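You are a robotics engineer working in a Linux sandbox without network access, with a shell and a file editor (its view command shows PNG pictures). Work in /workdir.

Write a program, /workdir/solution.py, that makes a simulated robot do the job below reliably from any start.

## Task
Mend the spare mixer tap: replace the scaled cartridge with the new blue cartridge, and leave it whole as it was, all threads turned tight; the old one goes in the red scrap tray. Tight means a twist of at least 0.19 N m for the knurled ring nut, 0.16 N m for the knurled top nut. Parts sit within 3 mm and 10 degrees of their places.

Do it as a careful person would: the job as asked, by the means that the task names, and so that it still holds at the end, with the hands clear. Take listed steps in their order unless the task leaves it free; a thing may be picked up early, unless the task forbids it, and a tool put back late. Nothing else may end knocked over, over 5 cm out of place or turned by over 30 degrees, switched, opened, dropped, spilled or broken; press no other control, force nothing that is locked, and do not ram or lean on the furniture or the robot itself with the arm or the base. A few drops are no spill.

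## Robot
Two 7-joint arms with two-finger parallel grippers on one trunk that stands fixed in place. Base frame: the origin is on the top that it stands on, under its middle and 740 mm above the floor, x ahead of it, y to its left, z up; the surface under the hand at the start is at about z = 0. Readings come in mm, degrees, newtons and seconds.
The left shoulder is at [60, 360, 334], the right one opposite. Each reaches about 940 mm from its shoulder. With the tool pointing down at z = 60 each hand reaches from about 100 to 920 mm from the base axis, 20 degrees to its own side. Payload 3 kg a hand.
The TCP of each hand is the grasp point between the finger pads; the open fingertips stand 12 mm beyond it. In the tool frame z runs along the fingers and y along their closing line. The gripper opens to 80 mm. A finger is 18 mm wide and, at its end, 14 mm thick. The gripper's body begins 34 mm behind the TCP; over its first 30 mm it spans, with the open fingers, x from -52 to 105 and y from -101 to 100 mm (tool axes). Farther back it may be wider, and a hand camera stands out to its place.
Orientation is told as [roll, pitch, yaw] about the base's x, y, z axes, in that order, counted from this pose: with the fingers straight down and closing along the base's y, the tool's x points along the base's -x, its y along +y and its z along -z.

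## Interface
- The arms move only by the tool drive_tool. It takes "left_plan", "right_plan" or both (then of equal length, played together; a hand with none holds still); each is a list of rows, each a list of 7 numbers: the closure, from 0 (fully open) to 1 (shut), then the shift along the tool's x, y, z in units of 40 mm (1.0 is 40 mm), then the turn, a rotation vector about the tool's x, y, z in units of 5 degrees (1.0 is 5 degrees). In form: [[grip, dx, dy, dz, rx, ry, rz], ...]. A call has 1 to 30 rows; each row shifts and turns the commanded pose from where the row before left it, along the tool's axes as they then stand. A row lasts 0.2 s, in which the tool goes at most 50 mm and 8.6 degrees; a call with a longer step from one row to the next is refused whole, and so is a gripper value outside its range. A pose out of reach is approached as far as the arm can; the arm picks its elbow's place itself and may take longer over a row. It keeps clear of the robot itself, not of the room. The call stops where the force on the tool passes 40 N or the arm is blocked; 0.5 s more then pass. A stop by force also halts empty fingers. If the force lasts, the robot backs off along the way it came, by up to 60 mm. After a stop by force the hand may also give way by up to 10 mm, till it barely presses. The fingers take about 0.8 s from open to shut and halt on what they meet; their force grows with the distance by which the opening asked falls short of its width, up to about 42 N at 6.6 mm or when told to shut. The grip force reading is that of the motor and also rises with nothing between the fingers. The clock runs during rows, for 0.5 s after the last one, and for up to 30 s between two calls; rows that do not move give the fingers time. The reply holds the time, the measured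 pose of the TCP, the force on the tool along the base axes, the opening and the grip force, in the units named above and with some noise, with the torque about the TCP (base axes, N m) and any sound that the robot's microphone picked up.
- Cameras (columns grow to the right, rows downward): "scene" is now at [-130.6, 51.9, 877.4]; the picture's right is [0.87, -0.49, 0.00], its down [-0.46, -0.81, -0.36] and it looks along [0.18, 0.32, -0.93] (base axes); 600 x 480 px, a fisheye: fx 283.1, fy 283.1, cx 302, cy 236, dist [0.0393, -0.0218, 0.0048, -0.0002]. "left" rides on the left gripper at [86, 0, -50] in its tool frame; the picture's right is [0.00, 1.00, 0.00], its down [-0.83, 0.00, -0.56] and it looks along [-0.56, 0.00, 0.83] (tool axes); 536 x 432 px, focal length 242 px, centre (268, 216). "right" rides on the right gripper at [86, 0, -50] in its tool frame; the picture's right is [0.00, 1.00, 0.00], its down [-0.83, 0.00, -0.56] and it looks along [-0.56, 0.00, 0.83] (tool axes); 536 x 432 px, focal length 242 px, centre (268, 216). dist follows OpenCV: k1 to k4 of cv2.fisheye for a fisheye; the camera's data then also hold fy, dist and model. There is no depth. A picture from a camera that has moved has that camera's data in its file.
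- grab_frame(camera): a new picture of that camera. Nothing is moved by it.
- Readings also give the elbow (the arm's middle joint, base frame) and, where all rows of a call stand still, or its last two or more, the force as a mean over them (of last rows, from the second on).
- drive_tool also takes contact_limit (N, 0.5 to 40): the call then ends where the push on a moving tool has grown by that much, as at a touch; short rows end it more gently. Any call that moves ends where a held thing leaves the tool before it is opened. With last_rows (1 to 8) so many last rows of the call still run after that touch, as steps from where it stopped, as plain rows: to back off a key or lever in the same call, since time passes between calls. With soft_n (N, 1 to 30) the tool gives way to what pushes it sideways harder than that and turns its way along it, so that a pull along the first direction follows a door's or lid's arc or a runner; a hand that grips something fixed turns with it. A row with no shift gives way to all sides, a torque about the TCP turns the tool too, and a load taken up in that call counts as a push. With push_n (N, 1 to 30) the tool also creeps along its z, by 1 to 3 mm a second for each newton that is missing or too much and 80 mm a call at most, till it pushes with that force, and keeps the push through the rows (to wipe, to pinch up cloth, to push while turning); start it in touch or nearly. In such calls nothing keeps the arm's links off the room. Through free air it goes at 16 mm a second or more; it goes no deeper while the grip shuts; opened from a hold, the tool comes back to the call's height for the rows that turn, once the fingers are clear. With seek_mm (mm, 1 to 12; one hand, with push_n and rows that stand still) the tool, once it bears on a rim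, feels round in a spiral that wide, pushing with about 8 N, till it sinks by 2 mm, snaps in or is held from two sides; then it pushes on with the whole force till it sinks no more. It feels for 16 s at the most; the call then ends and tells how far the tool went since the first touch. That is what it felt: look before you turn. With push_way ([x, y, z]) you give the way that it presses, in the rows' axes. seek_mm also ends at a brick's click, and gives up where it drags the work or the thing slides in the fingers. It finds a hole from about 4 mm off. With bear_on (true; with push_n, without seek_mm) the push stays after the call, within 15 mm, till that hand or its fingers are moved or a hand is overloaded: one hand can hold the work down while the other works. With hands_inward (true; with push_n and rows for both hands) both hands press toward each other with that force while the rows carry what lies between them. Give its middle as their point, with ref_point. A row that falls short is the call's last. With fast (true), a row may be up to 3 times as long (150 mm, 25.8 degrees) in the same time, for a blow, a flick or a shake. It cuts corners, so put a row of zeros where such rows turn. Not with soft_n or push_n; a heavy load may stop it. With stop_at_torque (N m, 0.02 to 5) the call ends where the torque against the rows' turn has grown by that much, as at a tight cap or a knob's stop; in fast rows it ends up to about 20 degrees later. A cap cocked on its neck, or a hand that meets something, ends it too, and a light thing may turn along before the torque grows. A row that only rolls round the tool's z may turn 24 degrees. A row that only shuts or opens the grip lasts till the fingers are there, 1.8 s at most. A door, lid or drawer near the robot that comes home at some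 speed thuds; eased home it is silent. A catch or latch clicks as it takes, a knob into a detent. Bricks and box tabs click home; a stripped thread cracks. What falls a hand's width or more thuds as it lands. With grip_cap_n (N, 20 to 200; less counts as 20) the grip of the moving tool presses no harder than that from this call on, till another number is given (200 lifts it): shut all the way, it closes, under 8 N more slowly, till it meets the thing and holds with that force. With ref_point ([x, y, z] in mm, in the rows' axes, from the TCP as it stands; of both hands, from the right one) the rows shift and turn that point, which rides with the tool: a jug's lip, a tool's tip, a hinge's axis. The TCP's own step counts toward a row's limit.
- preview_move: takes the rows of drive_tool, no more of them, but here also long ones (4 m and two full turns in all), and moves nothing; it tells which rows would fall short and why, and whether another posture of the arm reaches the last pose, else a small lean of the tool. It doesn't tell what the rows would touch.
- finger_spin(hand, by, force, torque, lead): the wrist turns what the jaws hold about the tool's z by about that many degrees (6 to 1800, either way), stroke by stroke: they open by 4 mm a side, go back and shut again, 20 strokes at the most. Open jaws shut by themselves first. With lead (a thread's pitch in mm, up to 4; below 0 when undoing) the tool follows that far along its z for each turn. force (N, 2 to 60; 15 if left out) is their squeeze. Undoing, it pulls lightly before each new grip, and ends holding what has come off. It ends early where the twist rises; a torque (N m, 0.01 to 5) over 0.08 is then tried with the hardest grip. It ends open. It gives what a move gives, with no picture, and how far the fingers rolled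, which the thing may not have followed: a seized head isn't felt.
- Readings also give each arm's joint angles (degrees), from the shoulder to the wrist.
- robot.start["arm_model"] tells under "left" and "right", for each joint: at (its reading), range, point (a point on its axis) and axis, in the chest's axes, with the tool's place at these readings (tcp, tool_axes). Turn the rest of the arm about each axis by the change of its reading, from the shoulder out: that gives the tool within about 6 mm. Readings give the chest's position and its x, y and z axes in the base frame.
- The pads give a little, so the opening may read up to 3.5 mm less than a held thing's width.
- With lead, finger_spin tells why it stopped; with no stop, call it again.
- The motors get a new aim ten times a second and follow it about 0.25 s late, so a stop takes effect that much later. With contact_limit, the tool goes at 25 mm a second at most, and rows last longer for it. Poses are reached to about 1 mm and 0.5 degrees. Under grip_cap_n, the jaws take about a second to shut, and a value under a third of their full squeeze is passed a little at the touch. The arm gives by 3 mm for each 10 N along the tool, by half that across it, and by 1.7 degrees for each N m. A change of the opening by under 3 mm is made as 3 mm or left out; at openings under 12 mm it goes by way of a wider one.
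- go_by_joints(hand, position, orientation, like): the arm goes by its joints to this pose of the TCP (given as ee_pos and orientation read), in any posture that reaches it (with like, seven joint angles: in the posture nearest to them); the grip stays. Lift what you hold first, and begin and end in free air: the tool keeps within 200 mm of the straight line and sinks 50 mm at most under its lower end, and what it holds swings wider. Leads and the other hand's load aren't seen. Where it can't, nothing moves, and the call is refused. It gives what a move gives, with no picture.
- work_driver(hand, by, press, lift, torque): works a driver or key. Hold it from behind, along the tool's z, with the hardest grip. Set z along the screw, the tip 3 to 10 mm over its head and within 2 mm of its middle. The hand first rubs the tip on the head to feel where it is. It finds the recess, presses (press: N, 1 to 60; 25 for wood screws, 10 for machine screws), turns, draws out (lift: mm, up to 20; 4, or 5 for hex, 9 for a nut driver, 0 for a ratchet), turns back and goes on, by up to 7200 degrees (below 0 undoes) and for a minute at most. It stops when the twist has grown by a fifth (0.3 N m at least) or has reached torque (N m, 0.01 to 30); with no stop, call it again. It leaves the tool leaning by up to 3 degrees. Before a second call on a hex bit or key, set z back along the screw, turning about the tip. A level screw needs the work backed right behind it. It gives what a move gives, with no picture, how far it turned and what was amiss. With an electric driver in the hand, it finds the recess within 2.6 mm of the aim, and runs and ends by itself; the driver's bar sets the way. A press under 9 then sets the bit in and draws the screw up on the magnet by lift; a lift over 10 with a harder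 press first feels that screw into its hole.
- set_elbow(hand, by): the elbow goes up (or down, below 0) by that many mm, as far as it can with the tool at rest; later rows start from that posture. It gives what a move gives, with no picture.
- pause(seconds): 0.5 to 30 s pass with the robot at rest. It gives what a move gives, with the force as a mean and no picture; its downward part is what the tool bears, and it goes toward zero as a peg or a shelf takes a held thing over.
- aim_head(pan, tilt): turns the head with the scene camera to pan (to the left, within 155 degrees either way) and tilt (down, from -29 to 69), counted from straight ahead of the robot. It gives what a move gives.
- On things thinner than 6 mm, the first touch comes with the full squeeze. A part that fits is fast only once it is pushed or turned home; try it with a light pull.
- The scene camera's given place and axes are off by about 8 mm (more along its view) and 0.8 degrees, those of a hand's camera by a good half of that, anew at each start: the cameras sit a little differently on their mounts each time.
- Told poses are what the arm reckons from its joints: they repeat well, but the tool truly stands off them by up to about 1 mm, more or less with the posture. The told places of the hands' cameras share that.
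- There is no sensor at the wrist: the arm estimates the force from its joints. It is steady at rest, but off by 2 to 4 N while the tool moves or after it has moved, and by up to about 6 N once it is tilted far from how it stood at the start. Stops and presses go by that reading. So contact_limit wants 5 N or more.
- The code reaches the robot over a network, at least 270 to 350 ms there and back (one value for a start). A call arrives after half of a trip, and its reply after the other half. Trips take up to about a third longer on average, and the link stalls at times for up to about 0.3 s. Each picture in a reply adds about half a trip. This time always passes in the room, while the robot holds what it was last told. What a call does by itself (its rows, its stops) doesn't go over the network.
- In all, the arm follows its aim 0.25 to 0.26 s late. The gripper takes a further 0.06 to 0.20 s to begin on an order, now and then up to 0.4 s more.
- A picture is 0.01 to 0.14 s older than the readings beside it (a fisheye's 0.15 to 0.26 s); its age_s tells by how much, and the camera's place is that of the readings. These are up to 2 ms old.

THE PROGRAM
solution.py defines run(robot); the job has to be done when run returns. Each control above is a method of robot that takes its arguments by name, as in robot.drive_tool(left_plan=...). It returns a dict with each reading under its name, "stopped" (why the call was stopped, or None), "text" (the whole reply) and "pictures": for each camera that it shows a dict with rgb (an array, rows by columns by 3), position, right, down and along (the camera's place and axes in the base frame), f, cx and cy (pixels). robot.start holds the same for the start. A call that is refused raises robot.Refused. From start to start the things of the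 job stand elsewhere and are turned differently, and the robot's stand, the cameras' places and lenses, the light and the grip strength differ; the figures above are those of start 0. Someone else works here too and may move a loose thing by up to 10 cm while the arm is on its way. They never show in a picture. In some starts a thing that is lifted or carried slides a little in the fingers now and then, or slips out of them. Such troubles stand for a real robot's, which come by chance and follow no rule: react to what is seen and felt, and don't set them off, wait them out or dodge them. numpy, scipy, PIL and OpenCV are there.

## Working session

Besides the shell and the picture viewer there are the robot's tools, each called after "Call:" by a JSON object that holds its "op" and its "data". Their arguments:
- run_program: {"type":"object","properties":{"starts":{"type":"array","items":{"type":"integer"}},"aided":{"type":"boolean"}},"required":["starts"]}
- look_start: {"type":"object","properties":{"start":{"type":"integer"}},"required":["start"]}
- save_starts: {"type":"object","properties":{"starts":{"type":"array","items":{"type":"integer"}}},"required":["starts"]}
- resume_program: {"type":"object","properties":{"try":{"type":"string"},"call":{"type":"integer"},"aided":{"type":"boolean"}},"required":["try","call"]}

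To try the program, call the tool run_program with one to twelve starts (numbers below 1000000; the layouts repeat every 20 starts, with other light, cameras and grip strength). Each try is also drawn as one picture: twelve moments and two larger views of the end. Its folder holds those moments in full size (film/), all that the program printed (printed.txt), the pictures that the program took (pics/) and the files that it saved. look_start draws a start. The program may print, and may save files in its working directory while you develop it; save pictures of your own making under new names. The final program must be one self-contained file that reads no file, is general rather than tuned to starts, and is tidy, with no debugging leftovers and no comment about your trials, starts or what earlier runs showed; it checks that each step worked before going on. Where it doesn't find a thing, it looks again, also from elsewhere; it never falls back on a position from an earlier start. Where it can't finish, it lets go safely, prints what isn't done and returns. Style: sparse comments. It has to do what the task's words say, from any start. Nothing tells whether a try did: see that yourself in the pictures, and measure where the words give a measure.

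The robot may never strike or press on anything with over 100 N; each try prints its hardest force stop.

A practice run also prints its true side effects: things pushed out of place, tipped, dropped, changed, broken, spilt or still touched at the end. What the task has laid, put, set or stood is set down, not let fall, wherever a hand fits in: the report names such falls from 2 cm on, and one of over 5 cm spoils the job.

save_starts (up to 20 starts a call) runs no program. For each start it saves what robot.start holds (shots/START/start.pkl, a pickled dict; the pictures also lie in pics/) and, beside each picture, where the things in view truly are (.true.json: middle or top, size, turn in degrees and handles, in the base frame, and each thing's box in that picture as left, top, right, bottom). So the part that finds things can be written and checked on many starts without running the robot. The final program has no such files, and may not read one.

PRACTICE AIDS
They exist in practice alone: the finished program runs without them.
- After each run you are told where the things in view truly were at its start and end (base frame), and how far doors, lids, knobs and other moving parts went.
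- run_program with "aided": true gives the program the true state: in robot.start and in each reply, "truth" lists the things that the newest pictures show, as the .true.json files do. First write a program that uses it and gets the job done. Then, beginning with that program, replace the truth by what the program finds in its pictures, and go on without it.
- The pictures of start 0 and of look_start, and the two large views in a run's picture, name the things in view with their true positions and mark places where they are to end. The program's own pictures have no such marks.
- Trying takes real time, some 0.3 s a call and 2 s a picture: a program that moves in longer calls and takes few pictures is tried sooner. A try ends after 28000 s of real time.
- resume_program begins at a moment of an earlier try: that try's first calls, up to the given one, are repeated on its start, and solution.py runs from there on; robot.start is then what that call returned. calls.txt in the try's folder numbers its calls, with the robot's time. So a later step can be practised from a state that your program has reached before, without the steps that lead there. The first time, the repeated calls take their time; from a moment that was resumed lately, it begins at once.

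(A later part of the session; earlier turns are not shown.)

```bash
cd /workdir && cat src/p3_find.py src/p4_bench.py src/p5_parts.py
```

```text
def ramp(value, low, high):
    return np.clip((value - low) / (high - low), 0, 1)


def colour(view, kind):
    """How much each pixel looks like the board's wood, the tray's red, brass or the cartridge's blue."""
    red, green, blue = np.moveaxis(view.tint, 2, 0)
    if kind == "brass":
        return ramp(red - blue, 0.6, 0.9) * ramp(green - blue, 0.3, 0.5)
    if kind == "wood":
        return ramp(red - blue, 0.12, 0.28) * ramp(green, -0.12, -0.3) * ramp(red - green, 0.52, 0.4) * ramp(green - blue, 0.0, 0.08)
    if kind == "red":
        return ramp(red - green, 0.3, 0.55) * ramp(np.abs(blue - green), 0.3, 0.15) * ramp(green, -0.3, -0.6)
    return ramp(blue - red, 0.35, 0.8) * ramp(blue - green, 0.2, 0.42) * ramp(green, -0.15, -0.4)


def disc(radius):
    reach = int(np.ceil(radius))
    kernel = (np.hypot(*np.mgrid[-reach:reach + 1, -reach:reach + 1]) <= radius).astype(np.float32)
    return kernel / kernel.sum()


def spot(views, kind, z, radius, margin, near=None, within=1e9):
    """The place at height z where the views agree best on a patch of this colour and size, and its score."""
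    cell = 4.0
    grid = np.moveaxis(np.mgrid[-90:620:cell, -480:760:cell], 0, -1)
    points = np.dstack([grid, np.full(grid.shape[:2], z)])
    total, seen = np.zeros((2, *grid.shape[:2]), np.float32)
    for view in views:
        pixels = view.project(points)
        weight = view.sample(view.clear, pixels)
        total += weight * view.sample(colour(view, kind), pixels)
        seen += weight
    mean = total / (seen + 0.5)
    inner, outer = radius / cell, (radius + margin) / cell
    middle, both = (cv2.filter2D(mean, -1, disc(r)) for r in (inner, outer))
    score = middle - np.maximum(both * outer ** 2 - middle * inner ** 2, 0) / (outer ** 2 - inner ** 2)
    if near is not None:
        score[np.linalg.norm(grid - near[:2], axis=2) > within] = -1
    best = np.unravel_index(score.argmax(), score.shape)
    return at(grid[best], 0), float(score[best])


def box(x0, x1, y0, y1, z0, z1):
    return np.array([[x, y, z] for x in (x0, x1) for y in (y0, y1) for z in (z0, z1)], float)


def drum(radius, z0, z1, top=None, count=32):
    ring = np.array([heading(a) for a in np.arange(count) * 360 / count])
    return np.concatenate([ring * radius + Z * z0, ring * (top or radius) + Z * z1])


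def placed(pieces, pose):
    """Pieces moved to a pose: x, y, z, yaw, and where given the tilts about x and y."""
    turn = rot(np.r_[pose[4:6], 0, 0, 0][:3] * [1, 1, 0]) @ rot(Z * pose[3])
    return [piece @ turn.T + pose[:3] for piece in pieces]


def trace(view, pieces, spacing=2.5):
    """Samples on the outlines of convex pieces, of which the later ones hide the earlier."""
    pixels = view.project(np.concatenate(pieces))
    firsts = np.cumsum([0] + [len(piece) for piece in pieces])
    ends, shares, owners, hulls = [], [], [], []
    for index, (first, last) in enumerate(zip(firsts, firsts[1:])):
        hull = first + cv2.convexHull(pixels[first:last].astype(np.float32), returnPoints=False).ravel()
        hull = np.r_[hull, hull[0]]
        way = np.r_[0, np.cumsum(np.linalg.norm(np.diff(pixels[hull], axis=0), axis=1) + 1e-6)]
        along = np.interp(np.linspace(0, way[-1], int(min(way[-1] / spacing, 300)) + 4)[1:] - 1e-3, way, np.arange(len(way)))
        side = along.astype(int)
        ends.append(np.c_[hull[side], hull[side + 1]])
        shares.append(along - side)
        owners.append(np.full(len(side), index))
        hulls.append(pixels[hull[:-1]].astype(np.float32))
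    ends, shares, owners = np.concatenate(ends), np.concatenate(shares)[:, None], np.concatenate(owners)
    step = pixels[ends[:, 1]] - pixels[ends[:, 0]]
    where = pixels[ends[:, 0]] + step * shares
    normals = step[:, ::-1] * [1, -1] / (np.linalg.norm(step, axis=1, keepdims=True) + 1e-9)
    keep = (where > 4).all(1) & (where < view.size - 5).all(1)
    for index, hull in enumerate(hulls):
        for k in np.flatnonzero(keep & (owners < index)):
            keep[k] = cv2.pointPolygonTest(hull, where[k].tolist(), True) < -1.5
    return ends[keep], shares[keep], where[keep], normals[keep]


def edges(view, where, normals, reach, kind):
    """How far along each normal the nearest strong edge lies, and how well it is seen."""
    offsets = np.arange(-reach - 3, reach + 3.1, 0.5)
    lines = where[:, None] + normals[:, None] * offsets[:, None]
    across = normals[:, None, ::-1] * [1, -1]
    profile = sum(view.sample(view.rgb, lines + across * k) for k in (-1, 0, 1)) / 3
    slope = ndimage.gaussian_filter1d(profile, 1.5, axis=1, order=1) * 2
    strength = np.linalg.norm(slope, axis=2)
    trust = ramp(strength, 2, 14) * (0.7 + 0.3 * ramp(strength, 10, 60))
    if kind == "pad":
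        trust = ramp(slope.mean(2), 2.5, 10) * ramp(np.roll(profile.mean(2), 5, 1), 140, 100)
        trust *= normals[:, :1] * np.sign(where[:, :1] - view.centre[0]) > -0.3
    else:
        trust *= view.sample(view.clear, lines) > 0.99
    if kind in ("wood", "red", "blue"):
        like = view.sample(colour(view, kind), lines)
        trust *= ramp(np.roll(like, 5, 1) - np.roll(like, -5, 1), 0.1, 0.6)
    peak = (strength >= np.roll(strength, 1, 1)) & (strength > np.roll(strength, -1, 1)) & (np.abs(offsets) <= reach)
    best = (trust * peak * np.exp(-0.6 * (offsets / reach) ** 2))[:, 1:-1].argmax(1) + 1
    row = np.arange(len(best))
    before, middle, after = (strength[row, best + k] for k in (-1, 0, 1))
    shift = 0.25 * (after - before) / np.maximum(2 * middle - before - after, 1e-6)
    return offsets[best] + np.clip(shift, -0.5, 0.5), (trust * peak)[row, best]


def fit(jobs, start, doubt, reaches=(8, 5, 3, 2)):
    """Adjust values, each within its doubt, till the jobs' shapes lie on edges; a job is (view, shape, kind).

    Gives the values and the share of the outlines that found an edge."""
    start, doubt = np.array(start, float), np.array(doubt, float)
    free, values, share = np.flatnonzero(doubt), start.copy(), 0.0
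    for reach in reaches:
        marks = []
        for view, shape, kind in jobs:
            ends, shares, where, normals = trace(view, shape(values, view))
            if len(where):
                offsets, trust = edges(view, where, normals, reach, kind)
                marks.append((view, shape, ends, shares, where + normals * offsets[:, None], normals, trust))
        if not marks:
            break
        trust = np.concatenate([mark[-1] for mark in marks])

        def misses(guess):
            parts = []
            for view, shape, ends, shares, targets, normals, _ in marks:
                corners = np.concatenate(shape(guess, view))
                points = corners[ends[:, 0]] * (1 - shares) + corners[ends[:, 1]] * shares
                parts.append(((view.project(points) - targets) * normals).sum(1))
            return np.concatenate(parts)

        miss = misses(values)
        J = np.array([misses(values + np.eye(len(values))[k] * doubt[k] * 0.01) - miss for k in free]).T / 0.01
        change, away = np.zeros(len(free)), ((values - start)[free] / doubt[free])
        for width in np.array([1.0, 0.6, 0.4, 0.3, 0.25, 0.25]) * reach:
            weight = 0.3 * trust / (1 + ((miss + J @ change) / width) ** 2) ** 2
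            change = -np.linalg.solve(J.T @ (J * weight[:, None]) + np.eye(len(free)), J.T @ (weight * miss) + away)
        values[free] += change * doubt[free]
        share = float(np.mean(trust * (np.abs(misses(values)) < 1.2)))
    return values, share


BOARD = [box(-54.6, 73.6, -49.7, 49.7, 0, 16.9)]
BAR = np.array([[x, side * y, z] for x, y in ((20, 11), (93, 8.7), (97.3, 4.7)) for side in (-1, 1) for z in (10,)], float)
TRAY = [np.concatenate([drum(9, 0, 25, count=12) + [x, y, 0] for x in (-48.5, 48.5) for y in (-38.5, 38.5)])]
MOUNT_DOUBT = [2.6, 2.6, 6.0, 0.35, 0.35, 0.35]


def pads(view):
    """The two faces of each finger pad that the camera sees."""
    faces = []
    for side in (-1, 1):
        inner = view.opening / 2 + 2
        faces += [box(-8.55, 8.55, side * inner, side * (inner + 6.15), -4.8, -4.8),
                  box(8.55, 8.55, side * inner, side * (inner + 7.35), -4.8, 10.5)]
    return [face @ view.tool.T + view.tcp for face in faces]


def locate(views, pieces, kind, starts, doubt, reaches=(8, 5, 3, 2)):
    """The best of the poses that the pieces settle in from these starts, and its share of edges."""
    jobs = [(view, lambda pose, _: placed(pieces, pose), kind) for view in views]
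    return max((fit(jobs, start, doubt, reaches) for start in starts), key=lambda result: result[1])


def calibrate(arm, views):
    """Correct a camera's mount by the dark finger pads, which stay in place from picture to picture."""
    def shape(mount, view):
        arm.mount = mount
        return pads(view)

    views = [view for view in views if view.arm is arm]
    view, grey = views[-1], np.mean([view.rgb.mean(2) for view in views], axis=0)
    faces = shape(np.zeros(6), view)
    ends, shares, where, normals = trace(view, faces, 4)
    outer = normals[:, 0] * np.sign(where[:, 0] - view.centre[0]) > -0.3
    corners = np.concatenate(faces)
    points = (corners[ends[:, 0]] * (1 - shares) + corners[ends[:, 1]] * shares)[outer]
    shifts = np.mgrid[-16:16.1:1.3, -16:16.1:1.3, -27:27.1:3].reshape(3, -1).T
    pixels = view.project(points - (shifts @ view.told[1].T)[:, None])
    inside, outside = (view.sample(grey, pixels + normals[outer] * k) for k in (-3, 3))
    score = (ramp(outside - inside, 5, 50) * ramp(inside, 140, 100)).mean(1)
    jobs = [(view, shape, "pad") for view in views[-3:]]
    fits = [fit(jobs, np.r_[shifts[k], 0, 0, 0], MOUNT_DOUBT, (6, 4, 2)) for k in np.argsort(-score)[:6]]
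    arm.mount = max(fits, key=lambda result: result[1])[0]


def refine(arms, views, tap):
    """Fit the pose of the tap's board and the cameras' mounts together."""
    def mounted(shape):
        def inner(values, view):
            view.arm.mount = values[4:].reshape(-1, 6)[arms.index(view.arm)]
            return shape(values, view)
        return inner

    jobs = [(view, mounted(lambda pose, _: placed(BOARD, pose[:4])), "wood") for view in views]
    for arm in arms:
        jobs += [(view, mounted(lambda _, view: pads(view)), "pad") for view in views if view.arm is arm][-4:]
    start = np.concatenate([tap] + [arm.mount for arm in arms])
    values, _ = fit(jobs, start, [8, 8, 0.3, 5] + MOUNT_DOUBT * len(arms), (6, 4, 2.5, 2))
    for arm, mount in zip(arms, values[4:].reshape(-1, 6)):
        arm.mount = mount
    return values[:4]


def find_tap(views, rough):
    """The pose of the tap's board, its x along the spout, or None."""
    starts = [np.r_[(rough - heading(yaw) * 9.5)[:2], 0, yaw] for yaw in range(0, 180, 20)]
    pose, share = locate(views, BOARD, "wood", starts, [15, 15, 0, 20], (16, 10, 6, 3))
    other = np.r_[pose[:3] + heading(pose[3]) * 19, pose[3] + 180]
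    bars = [locate(views, [BAR + Z * 117], None, [start], [1.5, 1.5, 1.5, 5], (5, 3, 2))[1] for start in (pose, other)]
    if share < 0.2 or max(bars) < 0.35:
        return None
    return (pose, other)[int(np.argmax(bars))]


def lug_angle(views, pose):
    """The bearing of the lug that stands out from the top of a cartridge's body."""
    angles = np.arange(0, 360, 2)
    ring = np.array([heading(angle) for angle in angles])
    total, seen = np.zeros((2, len(angles)))
    for view in views:
        blue = view.tint[..., 2] - view.tint[..., 0] - 0.3 * view.tint[..., 1]
        hull = cv2.convexHull(view.project(placed(CARTRIDGE, pose)[0]).astype(np.float32))
        lug, beyond = (view.project(pose[:3] + ring * radius + Z * 31) for radius in (19.6, 25))
        body = np.median(view.sample(blue, view.project(pose[:3] + ring * 15 + Z * 33)))
        outside = np.array([-cv2.pointPolygonTest(hull, pixel.tolist(), True) for pixel in lug])
        weight = ramp(outside, 0.6, 1.8) * (view.sample(view.clear, beyond) > 0.99)
        ground = view.sample(blue, beyond)
        total += weight * np.clip((view.sample(blue, lug) - ground) / np.maximum(body - ground, 0.4), 0, 1)
        seen += weight
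    bump = ndimage.gaussian_filter1d((total + 0.05) / (seen + 0.25), 3, mode="wrap")
    return float(angles[bump.argmax()])


def likeness(views, flats, centre, reach, yaws=(0,)):
    """A grid round a place, and for each yaw how well the views show these level outlines about each of its points."""
    span = int(np.abs(np.concatenate(flats)[:, :2]).max()) + 10
    grid = np.moveaxis(np.mgrid[-reach - span:reach + span + 1, -reach - span:reach + span + 1], 0, -1) + centre[:2]
    spokes = np.add.outer(np.arange(span, -span - 1, -1), 1j * np.arange(span, -span - 1, -1))
    total, seen = np.zeros((2, len(yaws), 2 * reach + 1, 2 * reach + 1))
    for flat in flats:
        z, slants, clears = flat[:, 2].mean(), 0.0, 0.0
        for view in views:
            pixels = view.project(np.dstack([grid, np.full(grid.shape[:2], z + centre[2])]))
            clear = cv2.erode(view.sample(view.clear, pixels), np.ones((5, 5))) > 0.99
            dx, dy = np.gradient(cv2.GaussianBlur(view.sample(view.log, pixels), (0, 0), 0.7), axis=(0, 1))
            slant = ((dx + 1j * dy) ** 2).mean(2)
            slants, clears = slants + clear * slant / (np.abs(slant) + 0.001), clears + clear
        hull = cv2.convexHull(flat[:, :2].round(1).astype(np.float32))[:, 0] @ [1, 1j]
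        for k, yaw in enumerate(yaws):
            corners = hull * np.exp(1j * np.radians(yaw))
            normals = np.exp(-1j * np.angle(-1j * (np.roll(corners, -1) - corners)))
            beyond = ((spokes[..., None] - corners) * normals).real
            line = np.exp(-beyond.max(2) ** 2)
            line *= (1 if z > 1 else 0.5) / line.sum()
            total[k] += fftconvolve(slants, line * normals[beyond.argmax(2)] ** 2, "valid").real
            seen[k] += fftconvolve(clears, line, "valid")
    return grid[span:-span, span:-span], total / (seen + 0.5)


def bar_angle(views, pose, angles):
    """The bearing of the lever's bar, and its share of edges."""
    starts = [np.r_[pose[:3], angle] for angle in angles]
    rough = locate(views, [BAR], None, starts, [0, 0, 0, 2], (5,))[0]
    pose, share = locate(views, [BAR], None, [rough], [0, 0, 2, 3], (5, 3, 2))
    return pose[3], share


FINGERS = 30


def hand_points(opening):
    """Points on the underside of the fingers (the first FINGERS), the palm, the camera and the wrist, in tool axes."""
    fingers = [[x, side * (opening / 2 + y), z] for x in (-10, 0, 10) for side in (-1, 1)
               for y, z in ((0, 12), (7, 12), (14, 12), (20, -8), (29, -20))]
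    palm = [[x, y, z] for x, z in ((-32, -52), (-21, -34), (0, -34), (21, -34), (32, -52)) for y in np.linspace(-103, 103, 19)]
    cameras = [[x, y, z] for x, z in ((-53, -43), (-42, -43), (45, -70), (60, -65), (74, -56), (86, -48), (98, -50), (111, -66))
               for y in (-17, 0, 17)]
    wrist = [heading(a) * r - Z * z for a in range(0, 360, 20) for r, z in ((48, 100), (65, 170), (70, 250))]
    return np.array(fingers + palm + cameras + wrist, float)


def stereo(first, second):
    """Points on the edges that two pictures, taken side by side, both show."""
    (place, axes), (other, _) = first.pose, second.pose
    right = unit(other - place)
    down = unit(np.cross(axes[:, 2], right))
    rays = np.dstack([(np.indices(first.size).T - first.centre) / first.f, np.ones(first.size[::-1])])
    rays = rays @ [right, down, np.cross(right, down)]
    pictures, good = [], True
    for view in (first, second):
        pixels = view.project(view.pose[0] + rays * 100)
        picture = np.clip((view.sample(view.log, pixels) - np.median(view.log)) * 90 + 150, 0, 255)
        pictures.append(np.pad(picture.astype(np.uint8), ((0, 0), (64, 0), (0, 0))))
        good &= cv2.erode(view.sample(view.clear, pixels), np.ones((9, 9))) > 0.99
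    shift = cv2.StereoSGBM_create(0, 64, 5, 600, 2400, 1, 31, 15, 80, 1).compute(*pictures)[:, 64:] / 16
    slope = ndimage.gaussian_filter(pictures[0][:, 64:].astype(np.float32), (1.2, 1.2, 0), order=(0, 1, 0))
    good &= (shift > 5) & (np.abs(slope).max(2) > 2) & (np.arange(first.size[0]) - shift > 6)
    points = place + rays[good] * (first.f * np.linalg.norm(other - place) / shift[good, None])
    return points[(points[:, 2] > -15) & (cKDTree(first.body).query(points)[0] > 110)]


class Bench:
    """Heights of what stands on the bench: known things, what stereo pairs show, and all that hides the bare bench."""

    LOW, HIGH, CELL, LAYER = np.array([-100.0, -560.0]), np.array([750.0, 860.0]), 5.0, 10.0

    def __init__(self):
        self.shape = ((self.HIGH - self.LOW) / self.CELL).astype(int)
        self.xy = np.moveaxis(np.indices(self.shape), 0, -1) * self.CELL + self.LOW
        self.votes, self.solid = np.zeros((2, 30, *self.shape), np.float32)
        self.things, self.maps = {}, {}
        self.seen = self.tall = np.zeros(self.shape, np.float32)

    def cells(self, points):
        return tuple(np.moveaxis(np.clip(np.round((points[..., :2] - self.LOW) / self.CELL).astype(int), 0, self.shape - 1), -1, 0))

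    def widen(self, image, margin):
        return cv2.dilate(image, (disc(margin / self.CELL) > 0).astype(np.uint8))

    def measure(self, first, second):
        points = stereo(first, second)
        points = points[((points[:, :2] > self.LOW) & (points[:, :2] < self.HIGH)).all(1)]
        layers = np.clip(np.round(points[:, 2] / self.LAYER), 0, len(self.solid) - 1).astype(int)
        np.add.at(self.solid, (layers, *self.cells(points)), ((points - first.pose[0]) ** 2).sum(1) / first.f ** 2)

    def carve(self, view):
        bare = view.bare.astype(np.float32)
        weight = 0.4 if np.mean(view.rgb[view.bare].max(1, initial=0) > 240) > 0.1 else 1.0
        place, axes = view.pose
        K = np.array([[view.f, 0, view.centre[0]], [0, view.f, view.centre[1]], [0, 0, 1]])
        for layer, votes in enumerate(self.votes):
            corner = at(self.LOW, layer * self.LAYER) - place
            if corner[2] < -60:
                warp = K @ axes.T @ np.array([Y * self.CELL, X * self.CELL, corner]).T
                ahead = (self.xy - place[:2]) @ axes[:2, 2] + corner[2] * axes[2, 2] > 30
                seen = cv2.warpPerspective(bare, warp, tuple(self.shape[::-1]), flags=cv2.INTER_LINEAR | cv2.WARP_INVERSE_MAP)
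                votes += weight * ahead * (seen > 0.9)

    def footprint(self, piece):
        cells = (piece[:, 1::-1] - self.LOW[::-1]) / self.CELL
        mask = np.zeros(self.shape, np.uint8)
        return cv2.fillConvexPoly(mask, cv2.convexHull(np.round(cells * 16).astype(np.int32)), 1, shift=4)

    def conclude(self, feet):
        """Work out the heights of all that was seen, apart from the known things and the arms' feet."""
        for foot in feet:
            self.put(str(foot), [piece + at(foot, 0) for piece in FOOT])
            self.votes[2:, np.linalg.norm(self.xy - foot[:2], axis=2) < 190] = 1
        known = np.max([self.footprint(piece) for pieces in self.things.values() for piece in pieces], axis=0)
        carved = np.cumprod(self.votes < 1, axis=0).sum(0) * self.LAYER * (1 - self.widen(known, 25))
        solid = (ndimage.uniform_filter(self.solid, 3) > 5.5) & (self.solid > 10)
        tops = ((solid.T * np.arange(1, len(solid) + 1)).T.max(0) * self.LAYER * (1 - self.widen(known, 12))).astype(np.float32)
        near = self.widen(tops, 20)
        self.seen = np.maximum(np.where(near > 0, np.minimum(carved, near + 10), carved), tops * (tops > 50)).astype(np.float32)
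        self.tall = self.widen(tops * (self.xy[..., 0] > 150), 30)
        self.maps = {}

    def put(self, name, pieces):
        self.things[name] = pieces
        self.maps = {}

    def heights(self, margin, *without):
        """The height of what stands within margin of each cell; a margin below 0 discounts the blur of what was seen."""
        if (margin, without) not in self.maps:
            heights = self.seen if margin > 0 else np.maximum(-self.widen(-self.seen, -margin) - 10, 0)
            for name, pieces in self.things.items():
                for piece in pieces if name not in without else []:
                    heights = np.maximum(heights, self.footprint(piece) * np.float32(piece[:, 2].max()))
            self.maps[margin, without] = self.widen(heights, max(margin, 0))
        return self.maps[margin, without]

    def under(self, points, margin, *without):
        return self.heights(margin, *without)[self.cells(points)]

    def headroom(self, points):
        """The least height of each set of points above the tall things round the bench."""
        return np.min(points[..., 2] - self.tall[self.cells(points)], axis=-1)

    def room(self, points, margin, *without):
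        """The least height of each set of points above what stands within margin of them."""
        under = self.under(points, margin, *without)
        return np.min(points[..., 2] - np.where(under > 0, under, -12.0), axis=-1)


FOOT = [drum(85, 0, 300), box(-160, 0, -100, 100, 0, 140)]
TRAY_SHELL = [box(-57.5, 57.5, -47.5, 47.5, 0, 4)] + [box(x, x, -47.5, 47.5, 0, 25) for x in (-55, 55)] + [
    box(-57.5, 57.5, y, y, 0, 25) for y in (-45, 45)]
TAP = BOARD + [box(-3, 23, -70, 70, 0, 12), drum(27, 0, 96)]
SPOUT = [box(25, 75, -10.5, 10.5, 45, 76), box(75, 146, -10.5, 10.5, 45, 82)]


def dotted(views, pose):
    """Whether the lever shows the red dot and the blue one that its top bears."""
    patch = np.mgrid[26:37, 1:9, 10:11].reshape(3, -1).T
    red, blue = placed([patch * [1, -1, 1], patch], pose)
    warmth = [[view.sample(view.tint, view.project(dot)) @ [1, 0, -1] for dot in (red, blue)] for view in views]
    return max(warm.max() - cold.min() for warm, cold in warmth) > 0.6


CARTRIDGE = [drum(17.3, 0, 33), drum(12.5, 33, 46)]
CARTRIDGE_TOP = [drum(17.3, 33, 33), drum(12.5, 33, 46)]
ROUND, NEAR = tuple(np.arange(0, 180, 7.5)), tuple(np.arange(-37.5, 38, 7.5))

# A way to hold a part: how high and how wide, how far from its middle, and at which turns of the hand against it.
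# In a skewed hold the jaws turn the part square as they shut.
Hold = namedtuple("Hold", "grip width shift turns skewed", defaults=(0, ROUND, False))
# A hand that comes to a part under the spout goes down so far back from it, and in and out level.
Grasp = namedtuple("Grasp", "arm yaw lean back", defaults=(0,))


class Part:
    """A part of the tap. Heights in the tap are those of its foot; the others count from its foot.

    rims: the circles (radius, height) that show on it; hollow: the radius of the opening in its foot;
    holds: for each way that it may lie, its usual hold and the spare ones; entry: where it starts to go onto the tap;
    rest: where it then comes to lie; seat: where it is home; probe: the opening with which the fingertips feel its top."""

    def __init__(self, name, rims, height, hollow, holds, entry, rest, seat, probe, extra=()):
        self.name, self.height, self.holds = name, height, holds
        self.entry, self.rest, self.seat, self.probe = entry, rest, seat, probe
        self.form = rims, hollow, list(extra)
        self.pose = self.grasp = self.pitch = None
        self.sure = self.fallen = self.hidden = False
        self.lie(0)
        self.held(0, 0)
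        self.hang, self.raised, self.shunned = self.grip, 0.0, []

    @property
    def grip(self):
        return self.hold.grip

    @property
    def width(self):
        return self.hold.width

    @property
    def usual(self):
        return self.holds[self.pitch][0]

    def lie(self, pitch):
        """Take the shape that it has upright (0), on its side (90) or upside down (180)."""
        if pitch == self.pitch:
            return
        rims, hollow, extra = self.form
        radius, shoulder = rims[0][0], rims[1][1]
        self.pitch, self.hold = pitch, self.holds[pitch][0]
        self.axes, self.foot = {0: (np.eye(3), np.zeros(3)), 90: (rot(Y * 90), Z * radius - X * shoulder / 2),
                                180: (rot(X * 180), Z * self.height)}[pitch]

        def laid(pieces):
            return [piece @ self.axes.T + self.foot for piece in pieces]

        self.pieces = laid([drum(radius, 0, rims[-1][1]), drum(7, 0, self.height)] + extra)
        self.points = np.concatenate([np.linspace(piece.mean(0), piece[::len(piece) // 25 + 1], 5).reshape(-1, 3) for piece in self.pieces])
        self.skin, self.spindle = laid([drum(0.85 * radius, shoulder, shoulder), drum(2, 52, 68)])
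        if pitch == 90:
            self.flats = self.outline = laid(CARTRIDGE + [drum(4.8, 46, 61)])
        else:
            rims = [rims[1], rims[0], (hollow, 0)] + rims[2:] if pitch else rims
            self.flats = laid([drum(r, z, z) for r, z in rims])
            self.outline = laid([drum(radius, 0, shoulder)]) + self.flats[1:]

    def spot(self, yaw, facing=0.0):
        """The way from its origin to the TCP of a hand that takes it at this yaw."""
        return heading(yaw if self.hold.turns is ROUND else facing) * self.hold.shift + Z * self.grip

    def target(self, yaw):
        return self.pose[:3] + self.spot(yaw, self.pose[3])

    def gape(self, yaw):
        """How wide the fingers open to come down on it at this yaw."""
        skew = np.radians(abs(wrap(yaw - self.pose[3], 180))) if self.hold.skewed and self.pose is not None else 0
        return min(self.width / np.cos(skew) + 18 * np.tan(skew) + 16, 80)

    def held(self, turn, lean):
        """Take it as held by a hand that came turned and leant so against it."""
        turn -= wrap(turn, 180) * self.hold.skewed
        self.turn = tool(turn, lean).T
        self.offset = self.turn @ -self.spot(turn)

    def carried(self, points=None):
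        """Its points, or others that go with it, in the axes of the tool that holds it."""
        return (self.points if points is None else points) @ self.turn.T + self.offset


def round_holds(grip, width):
    return {pitch: [Hold(z, width, shift) for shift in (0, 6, -6)] for pitch, z in ((0, grip), (180, max(grip, 17)))}


BAR_HOLDS = [Hold(14, 20, shift, NEAR, True) for shift in (45, 70)]
LEVER_HOLDS = {0: [Hold(14.5, 37.4, 0, NEAR)] + BAR_HOLDS, 180: [Hold(14, 20.4, 45, (0,))] + BAR_HOLDS}
CARTRIDGE_HOLDS = {0: [Hold(49, 24.8), Hold(62, 9.5), Hold(73, 6)],
                   90: [Hold(17.3, 34.6, 0, (0,)), Hold(17.3, 34.6, -8, (0,)), Hold(35.5, 46, 6.5, (90,)), Hold(17.3, 34.6, 0, NEAR, True)]}


def cartridge(name):
    return Part(name, [(17.3, 0), (17.3, 33), (12.5, 46)], 72, 0, CARTRIDGE_HOLDS, 101, 71, 71, 0)
```

```bash
cd /workdir && sed -n 1,400p src/p6_job.py
```

```text
class Workplace:
    """The two arms and what is known of the bench: looking round, and travelling over it."""

    PARKED = [-140, 15, 0, 110, 0, 55, 0]

    def __init__(self, robot):
        self.robot = robot
        self.left, self.right = self.arms = [Arm(robot, "left"), Arm(robot, "right")]
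        self.left.pair = self.right.pair = self.arms
        self.worker, self.bumps = self.right, 0
        self.bench = Bench()
        self.nut = Part("top nut", [(12, 0), (11.6, 12.6)], 15, 3.3, round_holds(14, 23.3), 143, 137.4, 133, 0)
        self.lever = Part("lever", [(18.5, 0), (18.6, 14.3), (17.3, 16.3)], 16.3, 5, LEVER_HOLDS, 143, 117, 117, 16, [np.r_[BAR, BAR - Z * 6]])
        self.dome = Part("dome", [(25.7, 0), (25, 20.3), (13.8, 27)], 27, 24, round_holds(22, 50.5), 107, 90.3, 89, 30)
        self.ring = Part("ring nut", [(23.2, 0), (23, 15), (13.3, 15.3)], 15, 20, round_holds(14.5, 45.7), 104, 97, 92, 37)
        self.old, self.new = cartridge("old cartridge"), cartridge("new cartridge")

    def station(self, arm, azimuth, radius=430, z=400):
        """Two pictures, side by side, from high over the bench."""
        arm.swing(at(arm.shoulder + heading(azimuth) * radius, z), azimuth, 25, 380)
        first = arm.look()
        arm.move(arm.aim_p + arm.aim_R[:, 1] * 35)
        return first, arm.look()

    def waiting(self, arm):
        """Where a hand waits, high over the bench, for the other one."""
        return at(arm.shoulder + (heading(20) * 470 if arm is self.right else heading(-25) * 380), 410)

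    def park_left(self):
        self.left.swing(at(self.left.shoulder + heading(125) * 520, 380), 125, 0, 330)
        self.left.take_posture(self.PARKED)

    def use(self, arm):
        """Bring this arm out, with the other one out of its way."""
        left, right = self.arms
        if arm is left and self.worker is right:
            self.straighten(right)
            right.move(at(right.aim_p, max(right.aim_p[2], 240)))
            right.swing(at(right.shoulder + heading(45) * 560, 380), 45, 0, 380)
            right.take_posture(right.posture(self.waiting(right), 20))
            left.take_posture(left.posture(at(left.shoulder + heading(125) * 520, 380), 125))
        elif arm is right and self.worker is left:
            self.park_left()
        self.worker = arm
        return arm

    def seek(self, views, find, name):
        """What find makes of the views; till it finds its thing, more are taken from elsewhere."""
        left, right = self.arms
        for arm, azimuth, radius in ((right, 52, 540), (right, 25, 540), (left, 20, 380), (left, -25, 380), (left, 55, 380)):
            found = find()
            if found is not None:
                return found
            pair = self.station(self.use(arm), azimuth, radius, 380)
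            views.append(pair[0])
        raise Failed(f"the {name} was not found")

    def survey(self):
        """Find the tap, the tray and the new cartridge, and map all else that stands on the bench."""
        left, right = self.arms
        pairs = [self.station(right, 10)] + [self.station(left, azimuth) for azimuth in (-40, 0, 35, 70)]
        self.park_left()
        pairs += [self.station(right, azimuth) for azimuth in (38, 66)]
        views = [first for first, _ in pairs]
        for arm in self.arms:
            calibrate(arm, views)

        def tap():
            rough, score = spot(views, "wood", 15, 58, 35, at([330, 100], 0), 300)
            note("wood", score)
            if score < 0.1:
                return None
            azimuth = bearing(rough - self.use(right).shoulder)
            right.swing(at(right.shoulder + heading(55) * 500, 300), azimuth - 85, 0, 300)
            for twist in (-175, -90, 0, 88):
                right.swing(at(rough, 230), azimuth - twist, 0, 230)
                views.append(right.look())
            pose = find_tap(views[-4:], rough)
            return None if pose is None else refine(self.arms, views, pose)

        def tray():
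            rough, score = spot(views, "red", 10, 55, 35)
            pose, share = locate(views, TRAY, "red", [np.r_[rough, yaw] for yaw in (0, 45, 90, 135)], [10, 10, 0, 30], (10, 6, 3, 2))
            note("red", score, share)
            return pose if score > 0.25 and share > 0.12 else None

        def new():
            rough, score = spot(views, "blue", 25, 17, 22)
            note("blue", score)
            return locate(views, CARTRIDGE_TOP, "blue", [np.r_[rough, 0]], [8, 8, 0, 0], (6, 4, 2))[0] if score > 0.25 else None

        self.tap = self.seek(views, tap, "tap")
        self.axis, self.spout = at(self.tap, 0), self.tap[3]
        self.azimuth = bearing(self.axis - right.shoulder)
        self.tray, self.new.pose = self.seek(views, tray, "tray"), self.seek(views, new, "new cartridge")
        for view in views:
            self.bench.carve(view)
        for pair in pairs:
            self.bench.measure(*pair)
        for name, pieces, pose in (("tap", TAP, self.tap), ("spout", SPOUT, self.tap), ("tray", TRAY_SHELL, self.tray),
                                   (self.new.name, self.new.pieces, self.new.pose)):
            self.bench.put(name, placed(pieces, pose))
        self.bench.conclude([arm.shoulder for arm in self.arms])
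        self.chart_tap(self.nut)

    def chart_tap(self, top):
        """Map the tap with all its parts up to this one."""
        pieces = [drum(26, 0, 148), box(0, 100, -14, 14, 0, 130)] if top in (self.nut, self.lever) else [drum(26, 0, 143)]
        self.bench.put("spindle", placed(pieces, self.tap) if top else [])

    def floor(self, places):
        """The height of the board or the tray's floor at these places, else that of the bench."""
        board, tray = (self.bench.footprint(*placed(pieces, pose)) for pieces, pose in ((BOARD, self.tap), (TRAY, self.tray)))
        return np.maximum(17.0 * board, 4.0 * tray)[self.bench.cells(places)]

    def by_spout(self, points, margin=0.0):
        """Which points lie under, in or over the spout."""
        local = (points - self.axis) @ rot(Z * self.spout)
        return (np.abs(local[..., 1]) < 10.5 + margin) & (local[..., 0] > 25) & (local[..., 0] < 144 + margin)

    def lack(self, arm, poses, margin):
        """How much higher the hand and its load must go to pass through these poses."""
        points = hand_points(arm.opening)
        if arm.load:
            points = np.r_[points, arm.load.carried()]
        points = np.concatenate([points @ R.T + p for p, R in poses])
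        forearm = np.concatenate([arm.forearm(p, R) for p, R in poses])
        return max(0.0, 15 - self.bench.room(points, margin), 15 - self.bench.headroom(forearm), 85 - points[:, 2].min())

    def straighten(self, arm):
        """Bring an elbow that has strayed sideways back over the arm's line."""
        elbow = arm.chain(arm.q)[3][3] - arm.shoulder
        if abs(np.cross(heading(bearing(arm.p - arm.shoulder)), elbow)[2]) < 50 or arm.cramped(arm.p):
            return
        for _ in range(4):
            goal = arm.posture(arm.aim_p, arm.yaw, arm.lean, 0.1)
            if goal is None:
                return
            lack = self.lack(arm, [arm.chain(q)[:2] for q in np.linspace(arm.q, goal, 15)], 25)
            if not lack:
                try:
                    return arm.take_posture(goal)
                except self.robot.Refused:
                    lack = 40
            arm.move(arm.aim_p + Z * min(lack + 20, 120))

    def course(self, arm, p, yaw, lean, variant=0):
        """Poses that lead to a goal over all that stands on the bench and clear of the robot, or None.

        A cramped arm that finds no way backs out first."""
        if arm.posture(p, yaw, lean, 0.25) is None:
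            return None
        along, first = arm.route(p, yaw, lean), arm.route(p, yaw, lean, 0)
        routes = sorted([along, first], key=len) + [arm.route(p, yaw, lean, share) for share in (1, 0.5)]
        for poses in routes[variant:] + routes[:variant]:
            need = ndimage.maximum_filter1d([pose[0][2] + self.lack(arm, [pose], 20) for pose in poses], 3)
            heights = np.minimum(np.maximum.accumulate(need), np.maximum.accumulate(need[::-1])[::-1])
            poses = [(at(place, z), R) for (place, R), z in zip(poses, heights)] + [(p, tool(yaw, lean))]
            if arm.can(poses):
                return poses
        if arm.cramped(arm.p) and self.make_room(arm):
            self.straighten(arm)
            return self.course(arm, p, yaw, lean, variant)
        return None

    def reaches(self, arm, p, yaw, lean=0.0):
        return arm.posture(p, yaw, lean) is not None and self.course(arm, p, yaw, lean) is not None

    def arrives(self, arm, p, yaw, lean, attempts=2):
        """Travel to a pose; false where the arm did not get there."""
        if gap(arm.aim_p, p) < 3 and abs(wrap(arm.yaw - yaw)) + abs(arm.lean - lean) < 3 and arm.move(p, yaw, lean):
            return True
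        for attempt in range(attempts):
            self.straighten(arm)
            poses = self.course(arm, p, yaw, lean, attempt)
            if poses and arm.follow(poses[:-1]):
                self.straighten(arm)
                if arm.follow(poses[-1:]):
                    return True
            note("go", str(poses is None), _extra(arm.reply)[:150])
            if poses is None:
                self.make_room(arm)
                continue
            self.bumps += bool(arm.reply["stopped"])
            arm.retrace(poses)
            if self.bumps > 8:
                raise Failed("the arm keeps being stopped on its way")
        return False

    def go(self, arm, p, yaw, lean=0.0):
        if not self.arrives(arm, p, yaw, lean, 4):
            raise Failed("the arm did not get where it was sent")

    def make_room(self, arm):
        """Go up and toward the middle of the arm's reach, as far as the robot's own body allows."""
        middle = arm.shoulder + heading(45 if arm is self.right else 0) * 520
        for rise, way in ((30, 80), (0, 80), (0, 30), (40, 0)):
            p = arm.aim_p + Z * rise + unit(at(middle - arm.p, 0)) * way
            poses = [(at(place, p[2] + self.lack(arm, [(p, arm.aim_R)], 20)), arm.aim_R) for place in (arm.aim_p, p)]
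            if arm.can(poses):
                return arm.follow(poses)

    def views_of(self, place, count=2, aside=0.0, levels=((150, 0), (200, 0), (170, 35), (240, 35), (300, 20))):
        """Pictures of a place from straight above it, or so far aside, each with the hand turned another way."""
        arm = self.worker
        if not arm.load:
            arm = self.use(self.right if gap(place, self.right.shoulder) < 790 else self.left)
            arm.open(80)
        views, used = [], []
        azimuth = bearing(place[:3] - arm.shoulder)
        poses = []
        for more, (z, lean), twist in product((0, 100), levels, (0, -90, 80, -45, 40, -170, -130)):
            yaw, lean = azimuth - twist, arm.lean if arm.load else lean
            p = at(place[:3] - tool(yaw, lean) @ (View.PLACE - X * (aside + more)), z)
            sight = np.linspace(place[:3] + Z * 10, p + tool(yaw, lean) @ View.PLACE, 40)
            if not self.by_spout(sight[(sight[:, 2] > 45) & (sight[:, 2] < 82)], 8).any():
                poses.append((p, yaw, lean))
        for p, yaw, lean in sorted(poses, key=lambda pose: arm.cramped(pose[0]) > 40):
            if len(views) < count and all(abs(wrap(yaw - other)) > 35 for other in used):
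                if not self.lack(arm, [(p, tool(yaw, lean))], 10) and self.reaches(arm, p, yaw, lean) and self.arrives(arm, p, yaw, lean):
                    views.append(arm.look())
                    used.append(yaw)
        return views


class Handler(Workplace):
    """Finding loose parts, picking them up and standing them down."""

    ROOMY, NARROW = (20, 15, 10, 5), (0, -5, -10)
    MEETING = np.array([400.0, 0.0, 450.0])

    def mark(self, part, pose):
        part.pose = pose
        self.bench.put(part.name, [] if pose is None else placed(part.pieces, pose))

    def sightings(self, views, part, reach):
        """Poses within reach of its last one in which the views may show a part as it lies now, each with its score."""
        near, yaws = part.pose, np.arange(0, 360, 10) if part.pitch == 90 else part.pose[3:]
        grid, scores = likeness(views, part.flats, near, reach, yaws)
        taken = np.maximum(self.bench.under(grid, part.usual.width * 0.3, part.name, "spout") > self.floor(grid) + 3,
                           0.5 * self.by_spout(np.dstack([grid, grid[..., 0] * 0])))
        foreign = ndimage.minimum_filter(self.bench.seen, 5)[self.bench.cells(grid)] > 0
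        score, found = scores.max(0) - 0.3 * taken - foreign, []
        peaks = np.argwhere(score == ndimage.maximum_filter(score, 15))
        for i, j in sorted(peaks, key=lambda peak: -score[tuple(peak)])[:4]:
            start = np.r_[grid[i, j], self.floor(grid[i, j]), yaws[scores[:, i, j].argmax()]]
            pose, share = locate(views, part.outline, None, [start], [3, 3, 0, 6 * (part.pitch == 90)], (6, 4, 2))
            blue, brass, spindle = (max(view.sample(colour(view, kind), view.project(placed([points], pose)[0])).mean() for view in views)
                                    for kind, points in (("blue", part.skin), ("brass", part.skin), ("brass", part.spindle)))
            share += 0.3 * ramp(spindle, 0.1, 0.4) * (part in (self.old, self.new)) - 0.5 * ((brass > 0.33) != (part is self.ring))
            if (blue > 0.3) == (part is self.new):
                found.append((share + score[i, j], pose, part.pitch))
        return found

    def spy(self, views, part, reach=125, any_way=False):
        """The pose of a part within reach of where it was last, or None; with any_way it may have tipped over."""
        was, found = part.pitch, []
        for pitch in part.holds if any_way else [was]:
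            part.lie(pitch)
            faint = 0.25 * (part is self.ring and pitch == 180)
            found += [(score + faint + 0.15 * (gap(pose, part.pose) < 6) * (not any_way), pose, pitch)
                      for score, pose, pitch in self.sightings(views, part, reach)]
        found.sort(key=lambda entry: -entry[0])
        note("spy", part, views, found)
        if not found or found[0][0] < 0.65:
            return part.lie(was)
        _, pose, pitch = found[0]
        part.lie(pitch)
        if part is self.lever:
            pose[3], share = bar_angle(views, pose, range(0, 360, 5))
            note("bar", part, views, pose, share)
            if any_way:
                part.lie(0 if dotted(views, pose) else 180)
        return pose

    def search(self, part):
        """Find a part from above: where it was last, and then round about and however it may lie; gives the views."""
        views, last = [], part.pose
        for shift in [None] * (not part.fallen) + [[0, 0], [0, 130], [0, -130], [120, 0], [-120, 0]]:
            if shift is None:
                close = self.views_of(last)
                pose = self.spy(close, part) if close else None
            else:
                part.fallen, part.pose = True, last
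                views += self.views_of(last[:3] + at(shift, 0), 1, 0, ((230, 30), (280, 20), (230, 0)))
                pose = self.spy(views, part, 180 + 60 * any(shift), True) if views else None
            if pose is not None and (part.fallen or gap(pose, last) > 30):
                self.mark(part, pose)
                close = self.views_of(pose, 2, 45 * part.fallen)
                views += close
                pose = self.spy(close or views, part, 25, part.fallen)
                if pose is not None and part.fallen and not part.pitch:
                    part.pose, close = pose, self.views_of(pose) or views
                    pose = self.spy(close, part, 10)
            if pose is not None:
                if part is self.new and not part.pitch:
                    pose[3] = lug_angle(close or views, pose)
                    note("lug", part, close, pose, 0)
                if part.fallen or gap(pose, last) > 4:
                    part.grasp, part.hidden = None, False
                part.sure, part.fallen = True, False
                self.mark(part, pose)
                return close or views
        self.mark(part, None)
        part.pose = last
        raise Failed(f"the {part.name} was not found")

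    def ways_out(self, part, yaw):
        """How far a part has to be drawn toward this bearing, or away from it, before it can be lifted past the spout."""
        points = placed([part.points], part.pose)[0]
        if not self.by_spout(points[points[:, 2] < 47]).any():
            return [0]
        ways = []
        for backs in (np.arange(0, 130, 5), -np.arange(0, 130, 5)):
            path = points + np.outer(backs, heading(yaw))[:, None]
            overlaps = (self.bench.under(path, 0, part.name, "spout") > part.pose[2] + 4).sum(1)
            free = ~self.by_spout(path, 6).any(1) & (np.maximum.accumulate(overlaps) <= overlaps[0])
            ways += list(backs[free][:5:4])
        return ways

    def has_room(self, hand, way, part, margin):
        """Whether the hand, its points given at the grasp, can come down a way back from there and go in level."""
        bench, least = self.bench, 5 if margin > 0 else 1
        if bench.room(hand + way, margin, part.name) <= least or hand[FINGERS:, 2].min() < 4:
            return False
        low = (hand[:, 2] < 41) & (np.arange(len(hand)) < FINGERS)
        path = hand + np.linspace(0 * way, way, int(np.linalg.norm(way) / 10), False)[:, None]
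        return all(min(bench.room(points[~low], margin, part.name), bench.room(points[low], margin, part.name, "spout")) > least
                   for points in path)

    def grasps(self, arm, part, spots, leans=(0,), margins=ROOMY):
        """The grasps in which the open hand has room, at spots (place, yaw, way back); each with its worth, the best first."""
        options = []
        for p, yaw, back in spots:
            if any(tried.arm is arm and abs(wrap(yaw - tried.yaw)) < 25 for tried in part.shunned):
                continue
            points, way = hand_points(part.gape(yaw)), heading(yaw) * back
            skew = abs(wrap(yaw - part.pose[3], 180)) if part.hold.skewed and part.pose is not None else 0
            for lean in leans:
                hand = points @ tool(yaw, lean).T + p
                margin = next((margin for margin in margins if self.has_room(hand, way, part, margin)), None)
                if margin is None or self.bench.headroom(arm.forearm(p + way, tool(yaw, lean))) <= 5:
                    continue
                if arm.posture(p, yaw, lean) is not None and arm.posture(p + way + Z * 60, yaw, lean, 0.5) is not None:
                    effort = 0.5 * abs(lean) + 0.3 * skew + 0.1 * abs(back) + 0.02 * abs(wrap(yaw - bearing(p - arm.shoulder)))
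                    options.append((margin - effort, Grasp(arm, yaw, lean, back)))
        return sorted(options, key=lambda option: -option[0])

    def goals(self, arm, part, turn, lean):
        """Poses of the tool, turned and leant so against a part, that put it where it belongs; the best first."""
        if part is self.old:
            spots = sorted(([x, y, 0] for x in (-26, -13, 0, 13, 26) for y in (-16, 0, 16)), key=np.linalg.norm)
            points = part.carried()
            for margin in (20, 10, 5):
                for p in spots @ rot(Z * self.tray[3]).T + at(self.tray, 4 + part.grip):
                    yaws = [yaw for yaw in self.tray[3] + np.arange(0, 360, 22.5)
                            if self.bench.under(points @ tool(yaw, lean).T + p, 5, part.name).max() <= 4]
                    for _, grasp in self.grasps(arm, part, product([p], yaws, [0]), [lean], [margin])[:6]:
                        yield p, grasp.yaw
            return
        p = at(self.axis, part.rest + part.grip)
        yaws = {self.lever: [self.spout + turn], self.nut: [], self.ring: []}.get(part, [self.spout + 90 + turn])
        if part is not self.lever:
            yaws += [bearing(p - arm.shoulder) - twist for twist in (92, 2, -45, 45, -90, 135, -135, 180)]
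        for yaw in yaws:
            if arm.posture(p, yaw, lean) is not None:
                yield p, yaw

    def serves(self, arm, part, turn, lean):
        """Whether a grasp will do for what comes next."""
        part.held(turn, lean)
        if part.hold is not part.usual:
            return True
        if part.pitch and part is not self.old:
            return self.meeting(arm, part) is not None
        return next(self.goals(arm, part, turn, lean), None) is not None

    def choose_grasp(self, part, margins=ROOMY):
        """A grasp with which a part can be taken and brought on, or None."""
        facing = part.pose[3]
        spots = [(part.target(yaw), yaw, back) for yaw in facing + np.add.outer([0, 180], part.hold.turns).ravel()
                 for back in self.ways_out(part, yaw)]
        leans = [0, 15, -15, 30, -30, 42, -42] + [48] * any(back for _, _, back in spots)
        for arm in (self.right, self.left):
            options = self.grasps(arm, part, spots, leans, margins)
            if part is self.new and not part.pitch:
                keyed = lambda grasp: arm.posture(at(self.axis, 120), self.spout + 90 + grasp.yaw - facing, grasp.lean) is not None
                options.sort(key=lambda option: -option[0] - 7 * keyed(option[1]))
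            if part.grasp and part.grasp.arm is arm and part.hold is part.usual:
                options = self.grasps(arm, part, [(part.target(part.grasp.yaw), part.grasp.yaw, 0)], [part.grasp.lean], (5, 0)) + options
            serving = {}
            for _, grasp in options[:80]:
                _, yaw, lean, back = grasp
                key = (lean, 0 if part.hold.turns is ROUND else yaw)
                if key not in serving:
                    serving[key] = self.serves(arm, part, yaw - facing, lean)
                if serving[key] and self.reaches(self.use(arm), part.target(yaw) + heading(yaw) * back, yaw, lean):
                    return grasp
```

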